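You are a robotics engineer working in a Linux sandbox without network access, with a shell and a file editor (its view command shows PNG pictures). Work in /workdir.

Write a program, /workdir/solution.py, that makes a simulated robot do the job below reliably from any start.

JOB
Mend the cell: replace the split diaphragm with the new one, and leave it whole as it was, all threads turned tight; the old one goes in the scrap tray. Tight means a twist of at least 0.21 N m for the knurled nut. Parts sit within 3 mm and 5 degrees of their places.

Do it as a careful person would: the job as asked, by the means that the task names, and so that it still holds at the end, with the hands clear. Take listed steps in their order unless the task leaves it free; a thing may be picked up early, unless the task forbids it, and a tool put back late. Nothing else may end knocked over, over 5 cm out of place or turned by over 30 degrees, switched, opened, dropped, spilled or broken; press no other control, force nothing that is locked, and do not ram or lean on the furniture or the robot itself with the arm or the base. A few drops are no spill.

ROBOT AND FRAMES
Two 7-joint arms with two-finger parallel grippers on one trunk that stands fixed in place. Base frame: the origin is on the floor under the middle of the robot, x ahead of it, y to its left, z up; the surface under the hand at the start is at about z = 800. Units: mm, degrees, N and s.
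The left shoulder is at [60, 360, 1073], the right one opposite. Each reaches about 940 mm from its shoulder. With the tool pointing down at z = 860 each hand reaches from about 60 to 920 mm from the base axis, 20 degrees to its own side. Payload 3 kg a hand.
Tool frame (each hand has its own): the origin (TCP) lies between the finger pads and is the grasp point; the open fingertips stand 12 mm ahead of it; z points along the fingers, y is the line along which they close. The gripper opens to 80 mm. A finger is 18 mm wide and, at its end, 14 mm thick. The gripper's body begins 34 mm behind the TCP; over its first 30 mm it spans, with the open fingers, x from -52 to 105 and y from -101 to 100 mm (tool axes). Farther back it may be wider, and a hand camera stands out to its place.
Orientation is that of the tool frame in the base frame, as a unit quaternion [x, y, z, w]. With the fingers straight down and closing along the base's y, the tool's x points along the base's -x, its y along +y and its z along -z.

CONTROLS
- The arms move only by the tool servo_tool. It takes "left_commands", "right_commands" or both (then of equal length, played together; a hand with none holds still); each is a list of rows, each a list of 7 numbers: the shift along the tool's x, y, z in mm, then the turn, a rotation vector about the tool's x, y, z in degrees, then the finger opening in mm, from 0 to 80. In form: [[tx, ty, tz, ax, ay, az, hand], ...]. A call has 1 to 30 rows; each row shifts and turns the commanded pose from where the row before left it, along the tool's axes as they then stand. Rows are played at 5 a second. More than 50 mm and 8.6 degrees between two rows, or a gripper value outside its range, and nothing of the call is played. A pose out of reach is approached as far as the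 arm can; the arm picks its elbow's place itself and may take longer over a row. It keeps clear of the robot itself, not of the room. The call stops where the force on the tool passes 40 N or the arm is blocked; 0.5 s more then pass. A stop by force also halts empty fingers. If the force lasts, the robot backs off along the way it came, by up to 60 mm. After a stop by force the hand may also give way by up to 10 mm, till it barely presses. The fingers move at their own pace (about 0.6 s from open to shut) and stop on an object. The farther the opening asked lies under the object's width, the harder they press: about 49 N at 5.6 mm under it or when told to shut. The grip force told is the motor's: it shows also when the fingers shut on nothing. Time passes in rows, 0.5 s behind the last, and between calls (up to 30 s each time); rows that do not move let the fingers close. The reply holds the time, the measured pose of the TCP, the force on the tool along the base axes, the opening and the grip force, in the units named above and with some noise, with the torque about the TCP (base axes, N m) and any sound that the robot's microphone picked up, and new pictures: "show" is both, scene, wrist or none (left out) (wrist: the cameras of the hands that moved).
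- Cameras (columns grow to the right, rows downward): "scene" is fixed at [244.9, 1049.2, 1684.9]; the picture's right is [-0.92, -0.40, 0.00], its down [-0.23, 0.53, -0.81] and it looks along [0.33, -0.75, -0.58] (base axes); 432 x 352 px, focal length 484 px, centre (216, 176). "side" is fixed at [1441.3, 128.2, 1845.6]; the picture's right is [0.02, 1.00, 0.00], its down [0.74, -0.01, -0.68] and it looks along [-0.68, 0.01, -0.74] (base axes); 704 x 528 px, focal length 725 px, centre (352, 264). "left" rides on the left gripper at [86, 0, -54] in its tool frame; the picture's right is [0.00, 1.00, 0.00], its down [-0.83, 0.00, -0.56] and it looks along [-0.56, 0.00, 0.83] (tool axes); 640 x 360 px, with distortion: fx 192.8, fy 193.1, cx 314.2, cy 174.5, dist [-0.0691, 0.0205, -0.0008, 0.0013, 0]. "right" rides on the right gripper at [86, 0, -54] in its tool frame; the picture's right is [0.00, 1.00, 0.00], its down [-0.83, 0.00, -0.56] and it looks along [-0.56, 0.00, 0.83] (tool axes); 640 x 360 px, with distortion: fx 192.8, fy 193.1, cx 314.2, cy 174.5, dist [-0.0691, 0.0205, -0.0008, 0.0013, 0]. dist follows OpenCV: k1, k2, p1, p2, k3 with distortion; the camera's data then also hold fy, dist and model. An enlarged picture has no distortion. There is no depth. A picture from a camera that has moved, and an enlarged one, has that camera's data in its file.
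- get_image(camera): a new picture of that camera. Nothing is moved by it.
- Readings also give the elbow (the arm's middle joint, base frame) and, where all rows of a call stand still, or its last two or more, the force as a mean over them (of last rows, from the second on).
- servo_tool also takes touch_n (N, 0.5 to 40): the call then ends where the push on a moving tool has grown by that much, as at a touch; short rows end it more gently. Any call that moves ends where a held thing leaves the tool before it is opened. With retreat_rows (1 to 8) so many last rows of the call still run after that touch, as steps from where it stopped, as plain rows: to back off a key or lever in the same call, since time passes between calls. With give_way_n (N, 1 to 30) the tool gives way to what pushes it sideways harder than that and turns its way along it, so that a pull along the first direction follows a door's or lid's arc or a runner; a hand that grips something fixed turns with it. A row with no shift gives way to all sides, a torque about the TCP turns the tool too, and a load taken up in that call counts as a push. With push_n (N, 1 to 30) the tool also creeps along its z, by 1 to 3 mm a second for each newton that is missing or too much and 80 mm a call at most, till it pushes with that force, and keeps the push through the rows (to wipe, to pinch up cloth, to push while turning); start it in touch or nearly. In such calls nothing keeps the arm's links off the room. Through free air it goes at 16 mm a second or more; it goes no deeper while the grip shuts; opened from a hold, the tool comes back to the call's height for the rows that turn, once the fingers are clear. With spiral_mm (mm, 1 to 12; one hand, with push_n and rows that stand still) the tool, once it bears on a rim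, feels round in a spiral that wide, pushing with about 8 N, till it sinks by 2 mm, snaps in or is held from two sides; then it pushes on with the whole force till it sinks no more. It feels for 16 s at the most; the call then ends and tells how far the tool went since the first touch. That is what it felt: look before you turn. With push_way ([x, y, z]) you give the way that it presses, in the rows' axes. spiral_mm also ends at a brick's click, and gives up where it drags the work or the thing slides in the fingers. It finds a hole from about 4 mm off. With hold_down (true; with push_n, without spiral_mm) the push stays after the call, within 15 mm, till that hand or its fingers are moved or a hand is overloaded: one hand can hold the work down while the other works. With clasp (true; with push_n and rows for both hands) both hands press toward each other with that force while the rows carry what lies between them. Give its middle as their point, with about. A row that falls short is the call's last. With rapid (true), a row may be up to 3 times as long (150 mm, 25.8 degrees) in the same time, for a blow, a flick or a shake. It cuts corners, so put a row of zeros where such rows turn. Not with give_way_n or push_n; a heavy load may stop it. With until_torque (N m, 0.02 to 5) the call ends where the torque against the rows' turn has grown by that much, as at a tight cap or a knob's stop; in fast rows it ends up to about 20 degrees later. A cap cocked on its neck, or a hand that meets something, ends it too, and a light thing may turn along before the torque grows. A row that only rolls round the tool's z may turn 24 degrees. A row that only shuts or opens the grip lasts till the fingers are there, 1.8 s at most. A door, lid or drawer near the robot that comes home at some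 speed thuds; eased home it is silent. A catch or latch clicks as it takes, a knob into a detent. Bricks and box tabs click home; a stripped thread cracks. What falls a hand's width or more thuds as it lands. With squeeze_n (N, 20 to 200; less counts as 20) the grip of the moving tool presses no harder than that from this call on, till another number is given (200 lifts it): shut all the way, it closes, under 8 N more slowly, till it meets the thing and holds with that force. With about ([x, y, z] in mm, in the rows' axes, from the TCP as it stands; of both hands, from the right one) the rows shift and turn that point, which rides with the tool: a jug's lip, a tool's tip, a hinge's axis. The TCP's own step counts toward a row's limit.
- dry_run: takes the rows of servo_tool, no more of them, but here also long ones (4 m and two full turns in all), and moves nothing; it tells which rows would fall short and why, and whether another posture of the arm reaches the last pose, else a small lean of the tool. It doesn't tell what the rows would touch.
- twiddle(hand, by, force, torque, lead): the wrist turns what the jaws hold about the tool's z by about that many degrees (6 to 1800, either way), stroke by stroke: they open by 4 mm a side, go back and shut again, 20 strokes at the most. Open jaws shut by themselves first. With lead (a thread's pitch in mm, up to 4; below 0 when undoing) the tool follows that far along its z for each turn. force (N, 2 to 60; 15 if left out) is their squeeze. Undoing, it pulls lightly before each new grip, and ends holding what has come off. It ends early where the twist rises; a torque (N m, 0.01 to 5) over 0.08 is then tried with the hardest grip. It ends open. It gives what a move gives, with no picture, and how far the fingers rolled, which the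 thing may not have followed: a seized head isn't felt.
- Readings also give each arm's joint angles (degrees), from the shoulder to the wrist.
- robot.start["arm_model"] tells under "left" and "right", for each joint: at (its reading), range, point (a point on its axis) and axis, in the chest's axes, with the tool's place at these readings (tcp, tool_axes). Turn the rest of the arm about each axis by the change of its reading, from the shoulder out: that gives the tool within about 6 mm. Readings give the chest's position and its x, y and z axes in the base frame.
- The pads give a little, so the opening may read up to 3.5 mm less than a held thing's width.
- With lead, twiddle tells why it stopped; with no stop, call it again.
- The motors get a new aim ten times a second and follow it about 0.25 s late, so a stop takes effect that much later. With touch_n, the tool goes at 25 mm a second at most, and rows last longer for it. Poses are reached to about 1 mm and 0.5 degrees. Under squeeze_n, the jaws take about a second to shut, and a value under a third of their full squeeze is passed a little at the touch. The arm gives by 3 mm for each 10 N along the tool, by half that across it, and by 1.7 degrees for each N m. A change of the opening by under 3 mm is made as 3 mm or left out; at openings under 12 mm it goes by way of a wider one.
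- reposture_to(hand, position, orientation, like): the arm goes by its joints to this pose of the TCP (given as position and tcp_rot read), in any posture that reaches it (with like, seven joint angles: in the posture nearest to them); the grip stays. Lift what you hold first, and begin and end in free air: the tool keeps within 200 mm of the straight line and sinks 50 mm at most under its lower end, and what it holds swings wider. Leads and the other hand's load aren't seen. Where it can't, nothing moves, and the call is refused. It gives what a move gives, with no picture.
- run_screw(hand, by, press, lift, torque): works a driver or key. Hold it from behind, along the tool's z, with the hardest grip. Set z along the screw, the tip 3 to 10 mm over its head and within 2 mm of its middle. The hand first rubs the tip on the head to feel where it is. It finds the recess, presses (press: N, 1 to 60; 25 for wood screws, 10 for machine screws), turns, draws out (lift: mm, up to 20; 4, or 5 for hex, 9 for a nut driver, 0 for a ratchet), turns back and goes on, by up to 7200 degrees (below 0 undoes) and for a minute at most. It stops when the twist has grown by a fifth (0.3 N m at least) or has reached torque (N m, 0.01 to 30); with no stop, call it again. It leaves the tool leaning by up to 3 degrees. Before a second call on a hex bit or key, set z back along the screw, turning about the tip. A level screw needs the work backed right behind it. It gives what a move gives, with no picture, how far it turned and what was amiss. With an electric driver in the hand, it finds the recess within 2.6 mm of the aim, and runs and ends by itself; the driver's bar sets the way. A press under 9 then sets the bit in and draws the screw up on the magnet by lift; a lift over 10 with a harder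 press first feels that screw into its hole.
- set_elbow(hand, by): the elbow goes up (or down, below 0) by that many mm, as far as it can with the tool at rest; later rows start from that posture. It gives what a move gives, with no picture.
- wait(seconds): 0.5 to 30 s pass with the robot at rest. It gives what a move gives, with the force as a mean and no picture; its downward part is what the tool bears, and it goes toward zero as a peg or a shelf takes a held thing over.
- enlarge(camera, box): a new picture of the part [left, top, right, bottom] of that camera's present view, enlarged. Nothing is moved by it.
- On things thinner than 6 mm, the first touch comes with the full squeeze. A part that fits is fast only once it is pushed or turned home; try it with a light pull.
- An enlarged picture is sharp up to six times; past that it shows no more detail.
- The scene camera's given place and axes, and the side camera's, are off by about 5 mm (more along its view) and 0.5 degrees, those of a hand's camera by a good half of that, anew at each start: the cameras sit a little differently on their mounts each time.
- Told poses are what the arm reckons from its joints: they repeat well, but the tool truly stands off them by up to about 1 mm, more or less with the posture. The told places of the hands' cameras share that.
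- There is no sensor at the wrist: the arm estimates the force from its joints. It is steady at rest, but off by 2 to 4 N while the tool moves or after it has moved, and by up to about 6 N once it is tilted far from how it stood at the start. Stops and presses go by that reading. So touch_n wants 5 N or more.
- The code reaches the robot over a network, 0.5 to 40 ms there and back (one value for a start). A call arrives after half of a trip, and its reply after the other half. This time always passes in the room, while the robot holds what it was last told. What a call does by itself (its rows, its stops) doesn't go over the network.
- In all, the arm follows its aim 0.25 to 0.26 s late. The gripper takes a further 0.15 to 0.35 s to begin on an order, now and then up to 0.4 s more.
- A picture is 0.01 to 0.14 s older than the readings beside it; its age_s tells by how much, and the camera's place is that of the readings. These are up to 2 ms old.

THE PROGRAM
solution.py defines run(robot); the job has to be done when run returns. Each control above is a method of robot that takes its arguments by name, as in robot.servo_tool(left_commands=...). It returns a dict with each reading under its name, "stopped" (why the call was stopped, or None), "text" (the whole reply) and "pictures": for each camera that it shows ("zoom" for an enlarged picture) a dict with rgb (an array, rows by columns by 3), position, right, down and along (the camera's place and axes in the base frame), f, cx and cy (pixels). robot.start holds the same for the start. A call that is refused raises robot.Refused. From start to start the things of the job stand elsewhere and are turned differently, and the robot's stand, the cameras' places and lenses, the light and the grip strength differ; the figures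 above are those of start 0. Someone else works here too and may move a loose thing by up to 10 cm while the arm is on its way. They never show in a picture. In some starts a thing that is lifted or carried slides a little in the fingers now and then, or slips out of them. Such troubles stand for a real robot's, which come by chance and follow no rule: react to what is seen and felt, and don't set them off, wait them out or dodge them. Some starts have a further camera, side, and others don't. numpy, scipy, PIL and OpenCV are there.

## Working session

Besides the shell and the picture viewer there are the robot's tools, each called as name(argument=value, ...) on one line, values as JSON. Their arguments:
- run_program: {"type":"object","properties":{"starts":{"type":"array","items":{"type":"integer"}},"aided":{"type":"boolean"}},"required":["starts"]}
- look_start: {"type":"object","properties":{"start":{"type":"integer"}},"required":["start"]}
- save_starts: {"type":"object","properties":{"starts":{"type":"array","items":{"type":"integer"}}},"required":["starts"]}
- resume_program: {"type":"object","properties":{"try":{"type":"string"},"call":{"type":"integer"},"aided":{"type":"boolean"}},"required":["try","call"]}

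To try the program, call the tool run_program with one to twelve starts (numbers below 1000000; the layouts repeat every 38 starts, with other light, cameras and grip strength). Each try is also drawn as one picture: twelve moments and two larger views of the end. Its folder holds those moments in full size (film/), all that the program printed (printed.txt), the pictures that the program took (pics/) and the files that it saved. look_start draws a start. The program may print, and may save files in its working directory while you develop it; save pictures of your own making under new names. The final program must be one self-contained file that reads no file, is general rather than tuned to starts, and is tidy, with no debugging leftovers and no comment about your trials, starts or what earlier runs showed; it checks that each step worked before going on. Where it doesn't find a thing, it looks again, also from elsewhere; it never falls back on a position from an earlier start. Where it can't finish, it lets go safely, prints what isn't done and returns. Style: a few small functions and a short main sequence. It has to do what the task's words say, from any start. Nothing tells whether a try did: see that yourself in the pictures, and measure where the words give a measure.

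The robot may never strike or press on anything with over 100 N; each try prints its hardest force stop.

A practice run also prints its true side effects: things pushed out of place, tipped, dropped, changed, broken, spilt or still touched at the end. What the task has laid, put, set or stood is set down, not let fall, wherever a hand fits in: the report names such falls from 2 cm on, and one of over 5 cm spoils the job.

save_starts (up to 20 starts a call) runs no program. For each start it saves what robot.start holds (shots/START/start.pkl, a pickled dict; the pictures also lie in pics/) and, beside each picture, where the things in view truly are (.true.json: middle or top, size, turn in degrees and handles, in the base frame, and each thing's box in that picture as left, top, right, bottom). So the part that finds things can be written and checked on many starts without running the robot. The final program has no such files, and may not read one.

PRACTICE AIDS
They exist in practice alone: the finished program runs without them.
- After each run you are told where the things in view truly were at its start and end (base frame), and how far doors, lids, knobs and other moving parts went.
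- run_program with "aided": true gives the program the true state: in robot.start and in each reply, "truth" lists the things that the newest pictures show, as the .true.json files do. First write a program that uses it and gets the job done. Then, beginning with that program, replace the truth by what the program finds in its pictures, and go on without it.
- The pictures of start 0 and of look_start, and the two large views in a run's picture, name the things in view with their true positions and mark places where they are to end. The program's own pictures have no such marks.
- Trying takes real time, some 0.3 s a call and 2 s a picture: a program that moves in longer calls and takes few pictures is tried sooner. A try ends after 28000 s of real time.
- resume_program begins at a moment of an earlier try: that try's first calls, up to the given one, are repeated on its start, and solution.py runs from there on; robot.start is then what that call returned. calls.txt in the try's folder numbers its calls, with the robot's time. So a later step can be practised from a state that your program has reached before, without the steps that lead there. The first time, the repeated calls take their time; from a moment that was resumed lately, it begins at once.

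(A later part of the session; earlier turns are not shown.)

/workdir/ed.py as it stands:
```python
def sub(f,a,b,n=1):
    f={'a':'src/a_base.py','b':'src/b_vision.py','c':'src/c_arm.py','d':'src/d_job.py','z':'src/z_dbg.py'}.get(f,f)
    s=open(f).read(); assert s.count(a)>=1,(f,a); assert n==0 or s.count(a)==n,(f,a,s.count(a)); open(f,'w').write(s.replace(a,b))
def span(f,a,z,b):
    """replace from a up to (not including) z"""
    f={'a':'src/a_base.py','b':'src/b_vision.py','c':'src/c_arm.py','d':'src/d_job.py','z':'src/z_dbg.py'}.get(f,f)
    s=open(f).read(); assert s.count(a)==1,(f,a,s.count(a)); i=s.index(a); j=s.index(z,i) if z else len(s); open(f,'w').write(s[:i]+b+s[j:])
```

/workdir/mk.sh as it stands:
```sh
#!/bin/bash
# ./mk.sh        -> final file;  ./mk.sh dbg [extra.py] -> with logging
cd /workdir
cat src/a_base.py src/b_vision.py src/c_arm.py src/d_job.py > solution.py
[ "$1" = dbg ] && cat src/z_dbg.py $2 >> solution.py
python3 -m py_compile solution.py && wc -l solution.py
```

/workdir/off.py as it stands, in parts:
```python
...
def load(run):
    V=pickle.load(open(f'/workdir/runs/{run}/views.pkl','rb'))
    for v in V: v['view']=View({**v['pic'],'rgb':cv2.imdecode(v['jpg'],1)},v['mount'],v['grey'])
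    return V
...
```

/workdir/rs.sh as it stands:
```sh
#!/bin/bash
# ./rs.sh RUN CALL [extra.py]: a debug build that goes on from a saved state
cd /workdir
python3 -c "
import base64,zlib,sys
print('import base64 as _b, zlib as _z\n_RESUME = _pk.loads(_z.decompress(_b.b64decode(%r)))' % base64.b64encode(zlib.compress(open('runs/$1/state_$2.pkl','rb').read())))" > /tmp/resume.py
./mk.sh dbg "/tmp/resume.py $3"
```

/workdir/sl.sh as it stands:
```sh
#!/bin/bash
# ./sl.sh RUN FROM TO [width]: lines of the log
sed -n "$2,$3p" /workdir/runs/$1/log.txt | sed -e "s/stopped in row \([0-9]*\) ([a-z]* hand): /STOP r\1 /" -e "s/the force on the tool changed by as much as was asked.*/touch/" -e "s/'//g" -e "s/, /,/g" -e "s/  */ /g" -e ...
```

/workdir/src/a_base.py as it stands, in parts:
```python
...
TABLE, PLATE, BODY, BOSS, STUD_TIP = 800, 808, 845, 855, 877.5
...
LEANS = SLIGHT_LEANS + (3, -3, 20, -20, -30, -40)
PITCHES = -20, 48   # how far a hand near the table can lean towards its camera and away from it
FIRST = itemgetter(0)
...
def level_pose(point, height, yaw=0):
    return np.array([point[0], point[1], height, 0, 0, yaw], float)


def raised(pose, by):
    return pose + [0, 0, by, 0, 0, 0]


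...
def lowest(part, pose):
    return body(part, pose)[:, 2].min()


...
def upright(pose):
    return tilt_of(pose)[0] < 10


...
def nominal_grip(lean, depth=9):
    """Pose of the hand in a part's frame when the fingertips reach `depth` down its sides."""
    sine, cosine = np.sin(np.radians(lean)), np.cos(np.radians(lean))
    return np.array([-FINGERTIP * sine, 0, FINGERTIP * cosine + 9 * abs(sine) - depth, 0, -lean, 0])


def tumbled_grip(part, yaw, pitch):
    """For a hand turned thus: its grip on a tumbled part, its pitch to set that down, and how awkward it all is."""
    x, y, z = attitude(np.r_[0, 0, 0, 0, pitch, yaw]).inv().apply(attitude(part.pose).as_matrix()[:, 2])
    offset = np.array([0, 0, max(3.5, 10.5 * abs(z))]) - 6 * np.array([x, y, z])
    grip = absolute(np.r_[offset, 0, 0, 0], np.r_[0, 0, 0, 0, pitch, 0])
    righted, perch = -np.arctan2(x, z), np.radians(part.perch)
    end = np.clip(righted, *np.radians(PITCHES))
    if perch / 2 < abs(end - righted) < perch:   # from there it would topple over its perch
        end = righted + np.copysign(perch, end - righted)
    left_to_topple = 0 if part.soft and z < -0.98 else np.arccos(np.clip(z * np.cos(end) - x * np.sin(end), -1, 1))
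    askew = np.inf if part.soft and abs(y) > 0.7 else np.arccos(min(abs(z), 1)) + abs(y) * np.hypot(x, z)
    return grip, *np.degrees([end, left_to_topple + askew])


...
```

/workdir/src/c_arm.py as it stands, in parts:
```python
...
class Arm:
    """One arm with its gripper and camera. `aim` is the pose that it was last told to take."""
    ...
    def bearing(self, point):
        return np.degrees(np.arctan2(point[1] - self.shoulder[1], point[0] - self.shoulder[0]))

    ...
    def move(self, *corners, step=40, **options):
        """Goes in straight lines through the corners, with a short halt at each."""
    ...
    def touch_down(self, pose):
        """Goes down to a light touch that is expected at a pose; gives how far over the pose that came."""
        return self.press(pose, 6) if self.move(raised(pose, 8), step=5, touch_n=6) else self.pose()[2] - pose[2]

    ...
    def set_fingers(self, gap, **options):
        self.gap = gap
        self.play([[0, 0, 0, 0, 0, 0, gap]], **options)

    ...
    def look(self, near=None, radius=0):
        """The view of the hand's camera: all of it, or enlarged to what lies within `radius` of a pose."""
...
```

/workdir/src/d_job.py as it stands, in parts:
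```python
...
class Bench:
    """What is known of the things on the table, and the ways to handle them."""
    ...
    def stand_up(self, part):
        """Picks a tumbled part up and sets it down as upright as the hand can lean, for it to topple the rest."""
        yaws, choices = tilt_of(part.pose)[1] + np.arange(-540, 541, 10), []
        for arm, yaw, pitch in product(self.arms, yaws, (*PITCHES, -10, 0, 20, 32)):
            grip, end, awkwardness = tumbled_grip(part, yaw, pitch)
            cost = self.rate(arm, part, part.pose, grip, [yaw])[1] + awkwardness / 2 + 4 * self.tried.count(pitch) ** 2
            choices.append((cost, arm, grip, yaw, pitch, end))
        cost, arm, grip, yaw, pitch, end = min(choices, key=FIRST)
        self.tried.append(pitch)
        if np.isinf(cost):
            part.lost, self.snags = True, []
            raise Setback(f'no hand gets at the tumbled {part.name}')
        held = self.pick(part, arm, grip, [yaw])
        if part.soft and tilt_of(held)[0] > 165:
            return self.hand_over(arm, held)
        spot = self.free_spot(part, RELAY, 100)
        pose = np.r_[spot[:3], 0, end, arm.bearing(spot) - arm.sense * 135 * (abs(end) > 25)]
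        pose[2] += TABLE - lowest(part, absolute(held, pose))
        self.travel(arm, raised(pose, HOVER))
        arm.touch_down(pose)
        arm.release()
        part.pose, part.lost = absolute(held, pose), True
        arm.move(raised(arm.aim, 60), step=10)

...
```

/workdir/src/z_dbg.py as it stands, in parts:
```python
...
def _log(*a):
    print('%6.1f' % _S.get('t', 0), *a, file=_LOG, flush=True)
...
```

```bash
cd /workdir && ./sl.sh 048_start2283 1 100 200 | grep -E "SIGHT|squeeze|touch$|TRUTH|failed|DROP|SLIP" | cut -c1-190
```

```text
1002.7 TRUTH []
1010.3 SIGHT #274 nut 2 near [469.39 3.38 816. ] -> OK mid [469.9 2.56 809.73] tilt [179. 61.] yaw 303 q82% e17 rival 10 7.1 []
1033.3 SIGHT #278 nut 1 near [469.81 2.39 799.73] -> OK mid [467.87 1.23 812.29] tilt [179. 53.] yaw 303 q72% e10 []
1039.3 #282 r 1 {squeeze_n: 45} p [467.6,-0.3,816.4] F [1.6,0.5,2.2] o 26.1 35.3 j [35,25,0,138,-33,-3,28] 
1046.3 TRUTH before touch [449.3 0.1 857. 0.2 48.16 178.21] [([454.0,0.0,851.0],111)]
1050.0 #287 r 8 {touch_n: 6} p [449.4,0.2,822.8] F [2.4,-0.9,3.0] o 26.1 35.4 j [19,25,29,135,-110,47,-35] STOP r6 touch
1050.0 TRUTH before release [449.4 0.2 822.4 0.2 48.16 178.21] [([453.0,0.0,817.0],111)]
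1050.9 TRUTH after release [449.7 -0.8 822.3 0.05 48.16 178.14] [([440.0,-5.0,813.0],60)]
1065.7 TRUTH [(knurled n,[440.0,-5.0,812.0],59),(knurled n,[635.0,179.0,810.0],0),(knurled n,[566.0,179.0,810.0],0)]
1073.8 SIGHT #303 nut 2 near [437.89 -5.62 816. ] -> OK mid [439.8 -5.12 812.53] tilt [ 59. -177.] yaw 190 q81% e13 rival 125 6.0 [(knurled n,[440.0,-5.0,812.0],59)]
1097.2 SIGHT #308 nut 1 near [448.39 -4.69 817.63] -> OK mid [440.98 -4.99 812.43] tilt [ 59. -177.] yaw 190 q86% e10 [(knurled n,[440.0,-5.0,812.0],59)]
1103.1 #312 r 1 {squeeze_n: 45} p [451.1,-4.4,822.0] F [0.2,-2.5,1.2] o 27.2 35.8 j [12,45,26,97,7,82,31] 
1110.6 TRUTH before touch [449.8 -0.5 860.1 0.09 -11.23 42.29] [([452.0,1.0,846.0],0)]
1114.5 #318 r 8 {touch_n: 6} p [450.8,-0.4,824.4] F [0.9,-0.7,2.2] o 27.2 35.5 j [28,22,12,138,-19,11,14] STOP r7 touch
1114.5 TRUTH before release [450.8 -0.4 824. 0.09 -11.23 42.29] [([453.0,1.0,810.0],0)]
1116.2 TRUTH after release [450. -1. 824. 0.09 -11.23 42.29] [([452.0,1.0,810.0],0)]
1130.3 TRUTH [(knurled n,[452.0,1.0,810.0],0),(knurled n,[635.0,179.0,810.0],0),(knurled n,[566.0,179.0,810.0],0)]
1137.8 SIGHT #332 nut 2 near [452.89 1.88 816. ] -> OK mid [451.78 0.59 809.82] tilt [ 0. 160.] yaw 76 q91% e14 rival 177 7.3 [(knurled n,[452.0,1.0,810.0],0)]
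```

```bash
cd /workdir && cat > exp_lean.py <<'EOF'

# experiment: how low the TCP gets at a lean
_plan2 = plan
def plan(bench):
    for k, (name, step) in enumerate(_plan2(bench)):
        for a in bench.arms:
            a.reading = a.robot.r.start; a.aim = a.pose(); a.load = None
        arm = bench.left
        for pitch, turn in ((0, 0), (48, 135), (53, 135), (57, 135), (61, 135), (-20, 60), (-24, 60), (-28, 60)):
            pose = np.r_[450, 0, 814, 0, pitch, arm.bearing((450, 0)) - turn]
            arm.move(raised(pose, 60)); arm.set_fingers(27)
            _log('LEAN', pitch, arm.touch_down(pose), arm.pose(), 'tips at', 12 * np.cos(np.radians(pitch)) + 9 * abs(np.sin(np.radians(pitch))))
            arm.move(raised(pose, 60))
        return
        yield
EOF
./rs.sh 047_start2283 263 exp_lean.py
```

```text
1445 solution.py
```

resume_program(try="047_start2283", call=457, aided=true)

```text
start 2283: the program ran to its end; ended at 1064 s after 40 calls; force stops 0; side effects: none; picture: runs/049_start2283/film.png
truly, at the start (base frame, mm): new diaphragm middle [616.0, -128.0, 805.0], turned 7.0 degrees; clamp flange middle [669.0, 28.0, 869.0], turned -93.0 degrees; knurled nut middle [709.0, 26.0, 876.0], turned -93.0 degrees; knurled nut middle [626.0, -16.0, 876.0], turned -93.0 degrees; knurled nut middle [631.0, 77.0, 876.0], turned -93.0 degrees; split diaphragm middle [655.0, 29.0, 852.0], turned -93.0 degrees; scrap tray top [616.0, -299.0, 803.0], turned -93.0 degrees; scrap tray middle [616.0, -299.0, 815.0], turned -93.0 degrees; leaflet middle [916.0, 30.0, 933.0], turned -101.0 degrees
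truly, at the end (base frame, mm): 
The cell is mended.
```

```bash
cd /workdir && ./sl.sh 049_start2283 1 100 200 | grep -E "touch$|LEAN" | cut -c1-190
```

```text
1002.2 #266 l 12 {touch_n: 6} p [450.7,0.0,832.2] F [0.4,-1.0,-1.1] o 26.9 0.0 j [-79,-38,124,127,50,41,-34] STOP r11 touch
1002.2 LEAN 0 17.800000000000068 [450.7 0. 831.8 0.21 0.08 -42.82] tips at 12.0
1011.4 #271 l 8 {touch_n: 6} p [450.6,-0.6,814.8] F [-0.6,-2.2,0.7] o 26.9 0.0 j [-63,-59,116,143,-15,-12,-86] STOP r6 touch
1011.4 LEAN 48 0.39999999999997726 [ 450.6 -0.6 814.4 0.09 48.05 -177.83] tips at 14.717870705602847
1019.1 #276 l 8 {touch_n: 6} p [450.2,-0.2,814.3] F [0.1,-2.5,0.5] o 26.7 0.1 j [-58,-66,115,143,-14,-13,-80] STOP r7 touch
1019.1 LEAN 53 -0.10000000000002274 [ 450.2 -0.2 813.9 -0.09 52.98 -177.87] tips at 14.409499868250215
1026.0 #281 l 8 {touch_n: 6} p [449.9,0.0,818.6] F [-2.7,-2.7,-0.6] o 26.9 0.0 j [-55,-70,114,144,-14,-13,-77] STOP r4 touch
1026.0 LEAN 57 4.2000000000000455 [ 449.9 0. 818.2 -0.05 56.72 -177.68] tips at 14.083703531689142
1031.8 #285 l 12 {touch_n: 6} p [450.3,-0.1,823.6] F [-1.6,-1.6,0.5] o 26.9 0.1 j [-52,-76,113,144,-13,-12,-73] STOP r12 touch
1031.8 LEAN 61 9.200000000000045 [ 450.3 -0.1 823.2 -0. 60.93 -177.74] tips at 13.689292807210606
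1040.4 #289 l 12 {touch_n: 6} p [450.4,-0.2,834.7] F [0.9,-0.2,0.1] o 26.9 0.1 j [-98,-26,140,131,67,36,-115] STOP r10 touch
1040.4 LEAN -20 20.300000000000068 [ 450.4 -0.2 834.3 -0.02 -19.76 -102.7 ] tips at 14.35449273936192
1045.5 #293 l 12 {touch_n: 6} p [450.3,0.2,834.8] F [0.9,0.5,-0.5] o 26.9 0.0 j [-100,-26,141,131,72,38,-120] STOP r10 touch
1045.5 LEAN -24 20.399999999999977 [ 450.3 0.2 834.4 -0.09 -23.73 -102.59] tips at 14.623175279393413
1050.5 #297 l 12 {touch_n: 6} p [450.5,-0.2,834.9] F [0.7,0.8,-0.3] o 26.9 0.0 j [-101,-26,141,131,77,40,-125] STOP r10 touch
1050.5 LEAN -28 20.5 [ 450.5 -0.2 834.5 0.01 -27.58 -102.63] tips at 14.820615179380141
```

```bash
cd /workdir && sed -i 's/((0, 0), (48, 135), (53, 135), (57, 135), (61, 135), (-20, 60), (-24, 60), (-28, 60))/((0, 60), (-20, 60), (-23, 60), (-26, 60), (-29, 60), (-33, 60))/; s/np.r_\[450, 0, 814/np.r_[450, -110, 814/; s/        arm = bench.left/        arm = bench.left; arm.untwist()/' exp_lean.py && ./rs.sh 047_start2283 263 exp_lean.py
```

```text
1445 solution.py
```

resume_program(try="047_start2283", call=457, aided=true)

```text
start 2283: the program ran to its end; ended at 1052 s after 32 calls; force stops 0; side effects: none; picture: runs/050_start2283/film.png
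truly, at the start (base frame, mm): new diaphragm middle [616.0, -128.0, 805.0], turned 7.0 degrees; clamp flange middle [669.0, 28.0, 869.0], turned -93.0 degrees; knurled nut middle [709.0, 26.0, 876.0], turned -93.0 degrees; knurled nut middle [626.0, -16.0, 876.0], turned -93.0 degrees; knurled nut middle [631.0, 77.0, 876.0], turned -93.0 degrees; split diaphragm middle [655.0, 29.0, 852.0], turned -93.0 degrees; scrap tray top [616.0, -299.0, 803.0], turned -93.0 degrees; scrap tray middle [616.0, -299.0, 815.0], turned -93.0 degrees; leaflet middle [916.0, 30.0, 933.0], turned -101.0 degrees
truly, at the end (base frame, mm): 
The cell is mended.
```

```bash
cd /workdir && ./sl.sh 050_start2283 1 100 200 | grep -E "touch$|LEAN" | cut -c1-190
```

```text
1006.1 #268 l 8 {touch_n: 6} p [450.1,-111.0,812.4] F [0.6,-1.2,-2.0] o 26.9 0.0 j [18,39,33,112,-33,39,-31] STOP r8 touch
1006.1 LEAN 0 -2.0 [ 450.1 -111. 812. -0.07 -0.09 -102.91] tips at 12.0
1014.5 #273 l 8 {touch_n: 6} p [450.5,-110.8,814.8] F [0.7,-0.5,-1.1] o 26.7 0.1 j [6,42,40,120,-22,19,-46] STOP r7 touch
1014.5 LEAN -20 0.39999999999997726 [ 450.5 -110.8 814.4 -0.04 -20. -102.85] tips at 14.35449273936192
1022.0 #278 l 8 {touch_n: 6} p [450.7,-112.0,814.7] F [1.3,-0.1,-1.1] o 26.9 0.1 j [4,43,42,121,-21,16,-48] STOP r7 touch
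1022.0 LEAN -23 0.3000000000000682 [ 450.7 -112. 814.3 0.03 -22.73 -102.92] tips at 14.562638397832748
1029.3 #283 l 8 {touch_n: 6} p [450.6,-111.0,817.4] F [0.4,0.3,-0.8] o 26.9 0.1 j [1,44,44,122,-20,14,-51] STOP r5 touch
1029.3 LEAN -26 3.0 [ 450.6 -111. 817. 0.15 -25.8 -103.03] tips at 14.730868876691702
1035.1 #287 l 12 {touch_n: 6} p [450.6,-110.4,823.3] F [0.2,0.3,-0.6] o 26.9 0.0 j [-3,45,47,123,-18,12,-54] STOP r12 touch
1035.1 LEAN -29 8.899999999999977 [ 450.6 -110.4 822.9 0.19 -28.98 -103.04] tips at 14.85872306788978
1040.7 #291 l 12 {touch_n: 6} p [450.3,-111.4,830.2] F [1.0,-0.2,-2.0] o 26.9 0.1 j [-6,47,50,124,-18,11,-56] STOP r11 touch
1040.7 LEAN -33 15.800000000000068 [ 450.3 -111.4 829.8 0.32 -32.87 -103.13] tips at 14.965798130480334
```

```bash
cd /workdir && sed -i 's/((0, 60), (-20, 60), (-23, 60), (-26, 60), (-29, 60), (-33, 60))/((-23, 125), (-26, 125), (-29, 125), (-33, 125), (-37, 125), (-41, 125))/; s/np.r_\[450, -110, 814/np.r_[400, -90, 814/' exp_lean.py && ./rs.sh 047_start2283 263 exp_lean.py
```

```text
1445 solution.py
```

resume_program(try="047_start2283", call=457, aided=true)

```text
start 2283: the program ran to its end; ended at 1051 s after 33 calls; force stops 0; side effects: none; picture: runs/051_start2283/film.png
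truly, at the start (base frame, mm): new diaphragm middle [616.0, -128.0, 805.0], turned 7.0 degrees; clamp flange middle [669.0, 28.0, 869.0], turned -93.0 degrees; knurled nut middle [709.0, 26.0, 876.0], turned -93.0 degrees; knurled nut middle [626.0, -16.0, 876.0], turned -93.0 degrees; knurled nut middle [631.0, 77.0, 876.0], turned -93.0 degrees; split diaphragm middle [655.0, 29.0, 852.0], turned -93.0 degrees; scrap tray top [616.0, -299.0, 803.0], turned -93.0 degrees; scrap tray middle [616.0, -299.0, 815.0], turned -93.0 degrees; leaflet middle [916.0, 30.0, 933.0], turned -101.0 degrees
truly, at the end (base frame, mm): 
The cell is mended.
```

```bash
cd /workdir && ./sl.sh 051_start2283 1 100 200 | grep -E "touch$|LEAN" | cut -c1-190
```

```text
1006.5 #268 l 8 {touch_n: 6} p [399.3,-90.7,814.9] F [1.8,0.1,-1.4] o 26.7 0.0 j [18,36,31,115,2,46,-123] STOP r7 touch
1006.5 LEAN -23 0.5 [ 399.3 -90.7 814.5 -0.12 -22.83 -167.8 ] tips at 14.562638397832748
1014.0 #273 l 8 {touch_n: 6} p [400.0,-90.7,815.2] F [0.5,0.1,0.0] o 26.9 0.2 j [16,37,32,114,4,48,-125] STOP r6 touch
1014.0 LEAN -26 0.8000000000000682 [ 400. -90.7 814.8 0.44 -25.96 -168.08] tips at 14.730868876691702
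1021.5 #278 l 8 {touch_n: 6} p [401.0,-90.9,815.0] F [1.9,0.5,-1.0] o 26.9 0.3 j [15,39,34,112,5,51,-126] STOP r7 touch
1021.5 LEAN -29 0.6000000000000227 [ 401. -90.9 814.6 0.08 -29. -167.93] tips at 14.85872306788978
1028.8 #283 l 8 {touch_n: 6} p [401.3,-90.7,815.4] F [1.8,1.9,-0.6] o 26.7 0.0 j [13,41,35,110,6,54,-128] STOP r5 touch
1028.8 LEAN -33 1.0 [ 401.3 -90.7 815. 0.06 -32.94 -168.05] tips at 14.965798130480334
1035.8 #288 l 8 {touch_n: 6} p [399.8,-91.0,817.3] F [-0.6,1.4,-0.2] o 26.9 0.0 j [11,43,36,108,7,57,-129] STOP r4 touch
1035.8 LEAN -37 2.8999999999999773 [ 399.8 -91. 816.9 0.15 -36.45 -167.97] tips at 14.99996132893595
1041.5 #292 l 12 {touch_n: 6} p [400.1,-91.1,826.0] F [0.8,1.4,-2.1] o 26.9 0.1 j [10,44,38,106,9,62,-130] STOP r12 touch
1041.5 LEAN -41 11.600000000000023 [ 400.1 -91.1 825.6 0.21 -40.86 -168.07] tips at 14.961046223587829
```

```bash
cd /workdir && python3 -c "
import pickle,glob
s=pickle.load(open(sorted(glob.glob('shots/*/start.pkl'))[0],'rb'))
print(s['arm_model']['left']['range'])"
cat > /tmp/e.py <<'EOF'
from ed import *
sub('a', 'PITCHES = -20, 48 ', 'PITCHES = -28, 48 ')
sub('d', '(*PITCHES, -10, 0, 20, 32)', '(*PITCHES, -14, 0, 20, 32)')
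sub('a', """np.r_[0, 0, 0, 0, pitch, 0])
    righted""", """np.r_[0, 0, 0, 0, pitch, 0])
    grip[2] = max(grip[2], nominal_grip(pitch, part.pose[2] - lowest(part, part.pose) - 1.5)[2])
    righted""")
EOF
PYTHONPATH=. python3 /tmp/e.py
cat > exp_up2.py <<'EOF'

# experiment: stand the nut up again and again, turning it over in between
_rel = Arm.release
def _tr(s, when):
    s.look(raised(s.pose(), 10), 40); _log('TRUTH', when, s.pose(), [(t['centre'], t['tilt']) for t in _S.get('truth') or [] if 'centre' in t and np.linalg.norm(t['centre'] - s.pose()[:3]) < 50])
def _rel2(s):
    tum = s.load and not upright(s.load.pose)
    _rel(s)
    if tum: _tr(s, 'after release')
Arm.release = _rel2
_td = Arm.touch_down
def _td2(s, pose):
    if s.load: _tr(s, 'before touch')
    return _td(s, pose)
Arm.touch_down = _td2
_plan2 = plan
def plan(bench):
    for k, (name, step) in enumerate(_plan2(bench)):
        for a in bench.arms:
            a.reading = a.robot.r.start; a.aim = a.pose(); a.load = None
        p = bench.nuts[0]; p.lost = True; p.pose = level_pose((470, 0), TABLE + p.height, p.pose[5])
        yield name, step
        return
_su = Bench.stand_up
def _su2(s, part):
    _S['su'] = _S.get('su', 0) + 1
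    if _S['su'] > 3: raise RuntimeError('enough')
    return _su(s, part)
Bench.stand_up = _su2
def _tu2(s, *a): raise RuntimeError('upright')
Bench.take_up = _tu2
_tb.format_exc = lambda: str(__import__('sys').exc_info()[1])
EOF
./rs.sh 047_start2283 263 exp_up2.py
```

```text
[[-164.0, 164.0], [-99.0, 99.0], [-164.0, 164.0], [6.0, 174.0], [-164.0, 164.0], [-33.0, 179.0], [-209.0, 119.0]]
1463 solution.py
```

resume_program(try="047_start2283", call=457, aided=true)

```text
start 2283: the program ran to its end; ended at 1128 s after 66 calls; force stops 0; side effects: none; picture: runs/052_start2283/film.png
truly, at the start (base frame, mm): new diaphragm middle [616.0, -128.0, 805.0], turned 7.0 degrees; clamp flange middle [669.0, 28.0, 869.0], turned -93.0 degrees; knurled nut middle [709.0, 26.0, 876.0], turned -93.0 degrees; knurled nut middle [626.0, -16.0, 876.0], turned -93.0 degrees; knurled nut middle [631.0, 77.0, 876.0], turned -93.0 degrees; split diaphragm middle [655.0, 29.0, 852.0], turned -93.0 degrees; scrap tray top [616.0, -299.0, 803.0], turned -93.0 degrees; scrap tray middle [616.0, -299.0, 815.0], turned -93.0 degrees; leaflet middle [916.0, 30.0, 933.0], turned -101.0 degrees
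truly, at the end (base frame, mm): new diaphragm middle [655.0, 29.0, 852.0], turned -3.0 degrees; clamp flange middle [668.0, 29.0, 869.0], turned -94.0 degrees; knurled nut middle [452.0, 1.0, 810.0], turned 97.0 degrees; knurled nut middle [635.0, 179.0, 810.0], turned -154.0 degrees; knurled nut middle [566.0, 179.0, 810.0], turned -139.0 degrees; split diaphragm middle [616.0, -301.0, 809.0], turned -102.0 degrees; scrap tray top [616.0, -299.0, 803.0], turned -93.0 degrees; scrap tray middle [616.0, -299.0, 815.0], turned -93.0 degrees; retest tray middle [547.0, -611.0, 817.0], turned -95.0 degrees
upright
```

resume_program(try="047_start2283", call=483, aided=true)

```text
start 2283: the program ran to its end; ended at 1181 s after 69 calls; force stops 0; side effects: none; picture: runs/053_start2283/film.png
truly, at the start (base frame, mm): new diaphragm middle [616.0, -128.0, 805.0], turned 7.0 degrees; clamp flange middle [669.0, 28.0, 869.0], turned -93.0 degrees; knurled nut middle [709.0, 26.0, 876.0], turned -93.0 degrees; knurled nut middle [626.0, -16.0, 876.0], turned -93.0 degrees; knurled nut middle [631.0, 77.0, 876.0], turned -93.0 degrees; split diaphragm middle [655.0, 29.0, 852.0], turned -93.0 degrees; scrap tray top [616.0, -299.0, 803.0], turned -93.0 degrees; scrap tray middle [616.0, -299.0, 815.0], turned -93.0 degrees; leaflet middle [916.0, 30.0, 933.0], turned -101.0 degrees
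truly, at the end (base frame, mm): new diaphragm middle [655.0, 29.0, 852.0], turned -3.0 degrees; clamp flange middle [668.0, 29.0, 869.0], turned -94.0 degrees; knurled nut middle [452.0, -1.0, 810.0], turned -97.0 degrees; knurled nut middle [635.0, 179.0, 810.0], turned -154.0 degrees; knurled nut middle [566.0, 179.0, 810.0], turned -139.0 degrees; split diaphragm middle [616.0, -301.0, 809.0], turned -102.0 degrees; scrap tray top [616.0, -299.0, 803.0], turned -93.0 degrees; scrap tray middle [616.0, -299.0, 815.0], turned -93.0 degrees; retest tray middle [547.0, -611.0, 817.0], turned -95.0 degrees
upright
```

```bash
cd /workdir && for r in 052 053; do ./sl.sh ${r}_start2283 1 200 200 | grep -E "SIGHT|squeeze|touch$|TRUTH|failed|DROP|SLIP|SETB" | cut -c1-170; done; grep -n "TRUTH\|LIKELY" runs/047_start2283/log.txt | cut -c1-100 | head -20
```

```text
1002.8 TRUTH []
1010.4 SIGHT #274 nut 2 near [469.39 3.38 816. ] -> OK mid [469.62 2.66 810.05] tilt [178. -22.] yaw 383 q83% e17 rival 18 8.3 []
1026.6 SIGHT #277 nut 1 near [469.3 2.79 800.06] -> OK mid [470.07 2.33 809.27] tilt [179. -30.] yaw 383 q58% e8 []
1032.8 #281 l 1 {squeeze_n: 45} p [467.2,5.3,816.0] F [0.2,-1.3,0.3] o 26.9 35.1 j [39,26,1,143,-3,-18,0] 
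1040.1 TRUTH before touch [ 450.3 -0.3 855.7 -0.33 48.06 -177.64] [([455.0,0.0,851.0],104)]
1043.8 #286 l 8 {touch_n: 6} p [450.9,-1.1,820.8] F [-1.6,-1.7,-0.6] o 26.9 34.1 j [25,24,24,134,-108,45,-35] STOP r6 touch
1044.8 TRUTH after release [ 450.5 -0.1 820.6 -0.33 48.06 -177.64] [([444.0,2.0,812.0],60)]
1054.8 TRUTH [(knurled n,[444.0,2.0,812.0],59),(knurled n,[635.0,179.0,810.0],0),(knurled n,[566.0,179.0,810.0],0)]
1062.6 SIGHT #300 nut 2 near [440.89 1.88 816. ] -> OK mid [443.96 2.44 812.87] tilt [ 59. -179.] yaw 177 q81% e13 rival 142 5.9 [(knurled n,[444.0,2.0,812.0],59)]
1087.0 SIGHT #305 nut 1 near [452.58 2.66 817.95] -> OK mid [445.04 2.38 812.6 ] tilt [ 59. -178.] yaw 177 q85% e10 [(knurled n,[444.0,2.0,812.0],59)]
1093.0 #309 r 1 {squeeze_n: 45} p [455.2,3.0,822.0] F [0.0,-0.6,2.3] o 27.2 39.6 j [17,45,20,95,12,83,29] 
1100.6 TRUTH before touch [449.7 -0.4 859.5 -0.33 -11.21 42.8 ] [([452.0,1.0,845.0],0)]
1104.5 #315 r 8 {touch_n: 6} p [450.1,-0.5,824.5] F [0.8,-0.5,2.1] o 27.2 39.2 j [36,21,5,138,-10,9,7] STOP r7 touch
1106.2 TRUTH after release [450.1 -0.5 824.1 -0.09 -11.56 42.82] [([452.0,1.0,810.0],0)]
1119.8 TRUTH [(knurled n,[452.0,1.0,810.0],0),(knurled n,[635.0,179.0,810.0],0),(knurled n,[566.0,179.0,810.0],0)]
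1128.1 SIGHT #329 nut 2 near [451.39 1.88 816. ] -> OK mid [451.9 0.82 809.86] tilt [ 0. 46.] yaw 71 q92% e14 rival 178 8.2 [(knurled n,[452.0,1.0,810.0],0)]
1055.1 TRUTH [(knurled n,[473.0,0.0,810.0],180),(knurled n,[635.0,179.0,810.0],0),(knurled n,[566.0,179.0,810.0],0)]
1063.1 SIGHT #275 nut 2 near [470.89 0.38 816. ] -> OK mid [472.54 -0.38 810.01] tilt [179. 3.] yaw 383 q84% e17 rival 15 8.1 [(knurled n,[473.0,0.0,810.0],180)]
1087.9 SIGHT #280 nut 1 near [472.32 -0.39 800.01] -> OK mid [473.63 0.62 809.74] tilt [180. 69.] yaw 383 q62% e9 [(knurled n,[473.0,0.0,810.0],180)]
1093.9 #284 r 1 {squeeze_n: 45} p [469.4,-3.6,815.8] F [0.9,-0.3,1.4] o 26.9 38.4 j [47,27,-10,142,-20,-18,17] 
1101.3 TRUTH before touch [449.6 -0.7 855.7 0.38 48.16 178.03] [([454.0,-1.0,850.0],104)]
1105.0 #289 r 8 {touch_n: 6} p [449.3,0.4,821.8] F [0.7,-1.7,2.2] o 26.9 38.1 j [16,26,33,135,-110,48,-36] STOP r6 touch
1106.2 TRUTH after release [449.6 -0.7 821.4 0.38 48.16 178.03] [([444.0,-3.0,812.0],59)]
1121.1 TRUTH [(knurled n,[444.0,-3.0,812.0],59),(knurled n,[635.0,179.0,810.0],0),(knurled n,[566.0,179.0,810.0],0)]
1129.1 SIGHT #304 nut 2 near [440.89 -4.12 816. ] -> OK mid [443.59 -2.9 812.21] tilt [ 59. 179.] yaw 180 q77% e12 rival 56 6.3 [(knurled n,[444.0,-3.0,812.0],59)]
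1146.1 SIGHT #308 nut 1 near [452.19 -3.1 817.3 ] -> OK mid [443.83 -3.02 811.67] tilt [ 59. 179.] yaw 180 q86% e10 [(knurled n,[444.0,-3.0,812.0],59)]
1152.3 #312 l 1 {squeeze_n: 45} p [455.2,-2.5,821.0] F [1.9,1.7,-1.8] o 27.2 37.0 j [9,47,29,96,6,82,34] 
1159.8 TRUTH before touch [450.5 0.2 859.3 0. -11.33 -42.77] [([452.0,-1.0,845.0],0)]
1163.6 #318 l 8 {touch_n: 6} p [450.4,0.3,824.4] F [0.5,-1.3,-0.3] o 27.2 36.6 j [21,22,18,137,-28,12,20] STOP r7 touch
1164.7 TRUTH after release [450.4 0.3 824. 0. -11.33 -42.77] [([452.0,-1.0,810.0],0)]
1173.2 TRUTH [(knurled n,[452.0,-1.0,810.0],0),(knurled n,[635.0,179.0,810.0],0),(knurled n,[566.0,179.0,810.0],0)]
1181.3 SIGHT #332 nut 2 near [451.39 -1.12 816. ] -> OK mid [451.14 -0.62 809.87] tilt [ 0. 135.] yaw 198 q91% e14 rival 177 7.5 [(knurled n,[452.0,-1.0,810.0],0)]
30:  59.1 LIKELY #33 new diaphragm [array([ 614.89, -127.12,  805.5 ]), array([901.39, 262.88, 805.5
82: 161.6 TRUTH [('knurled n', [730.0, 358.0, 812.0], 59), ('knurled n', [626.0, -16.0, 876.0], 0), 
83: 161.6 LIKELY #81 nut [array([724.39, 352.88, 810.  ]), array([658.39, -62.62, 810.  ]), array([6
251: 477.8 TRUTH [('clamp fla', [552.0, 303.0, 810.0], 0)]
252: 477.8 LIKELY #242 flange [array([533.89, 301.88, 810.5 ]), array([562.39, 181.88, 810.5 ]), arr
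289: 538.3 TRUTH [('knurled n', [730.0, 358.0, 812.0], 59), ('knurled n', [635.0, 179.0, 810.0], 0),
290: 538.3 LIKELY #277 nut [array([722.89, 363.38, 810.  ]), array([653.89, 180.38, 810.  ]), array(
311: 580.5 TRUTH [('knurled n', [610.0, 218.0, 813.0], 90), ('knurled n', [635.0, 179.0, 810.0], 0),
312: 580.5 LIKELY #297 nut [array([607.39, 220.88, 810.  ]), array([650.89, -67.12, 810.  ]), array(
333: 623.7 TRUTH [('knurled n', [564.0, 151.0, 813.0], 90), ('knurled n', [635.0, 179.0, 810.0], 0),
334: 623.7 LIKELY #317 nut [array([563.89, 154.88, 810.  ]), array([652.39, -62.62, 810.  ]), array(
350: 682.5 TRUTH [('knurled n', [564.0, 151.0, 813.0], 90), ('knurled n', [635.0, 179.0, 810.0], 0),
351: 682.5 LIKELY #336 nut [array([665.89, -46.12, 810.  ]), array([580.39, 165.38, 810.  ]), array(
362: 736.1 TRUTH [('knurled n', [564.0, 151.0, 813.0], 90), ('knurled n', [635.0, 179.0, 810.0], 0),
363: 736.1 LIKELY #350 nut [array([643.39, -40.12, 810.  ]), array([632.89, -47.62, 865.  ]), array(
374: 789.6 TRUTH [('knurled n', [564.0, 151.0, 813.0], 90), ('knurled n', [635.0, 179.0, 810.0], 0),
375: 789.6 LIKELY #364 nut [array([572.89, 136.88, 810.  ]), array([ 874.39, -173.62,  810.  ])]
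395: 827.9 TRUTH []
396: 827.9 LIKELY #383 nut [array([538.39,  69.38, 810.  ]), array([661.39, -64.12, 810.  ]), array(
419: 878.8 TRUTH [('knurled n', [472.0, -5.0, 810.0], 180), ('knurled n', [635.0, 179.0, 810.0], 0),
```

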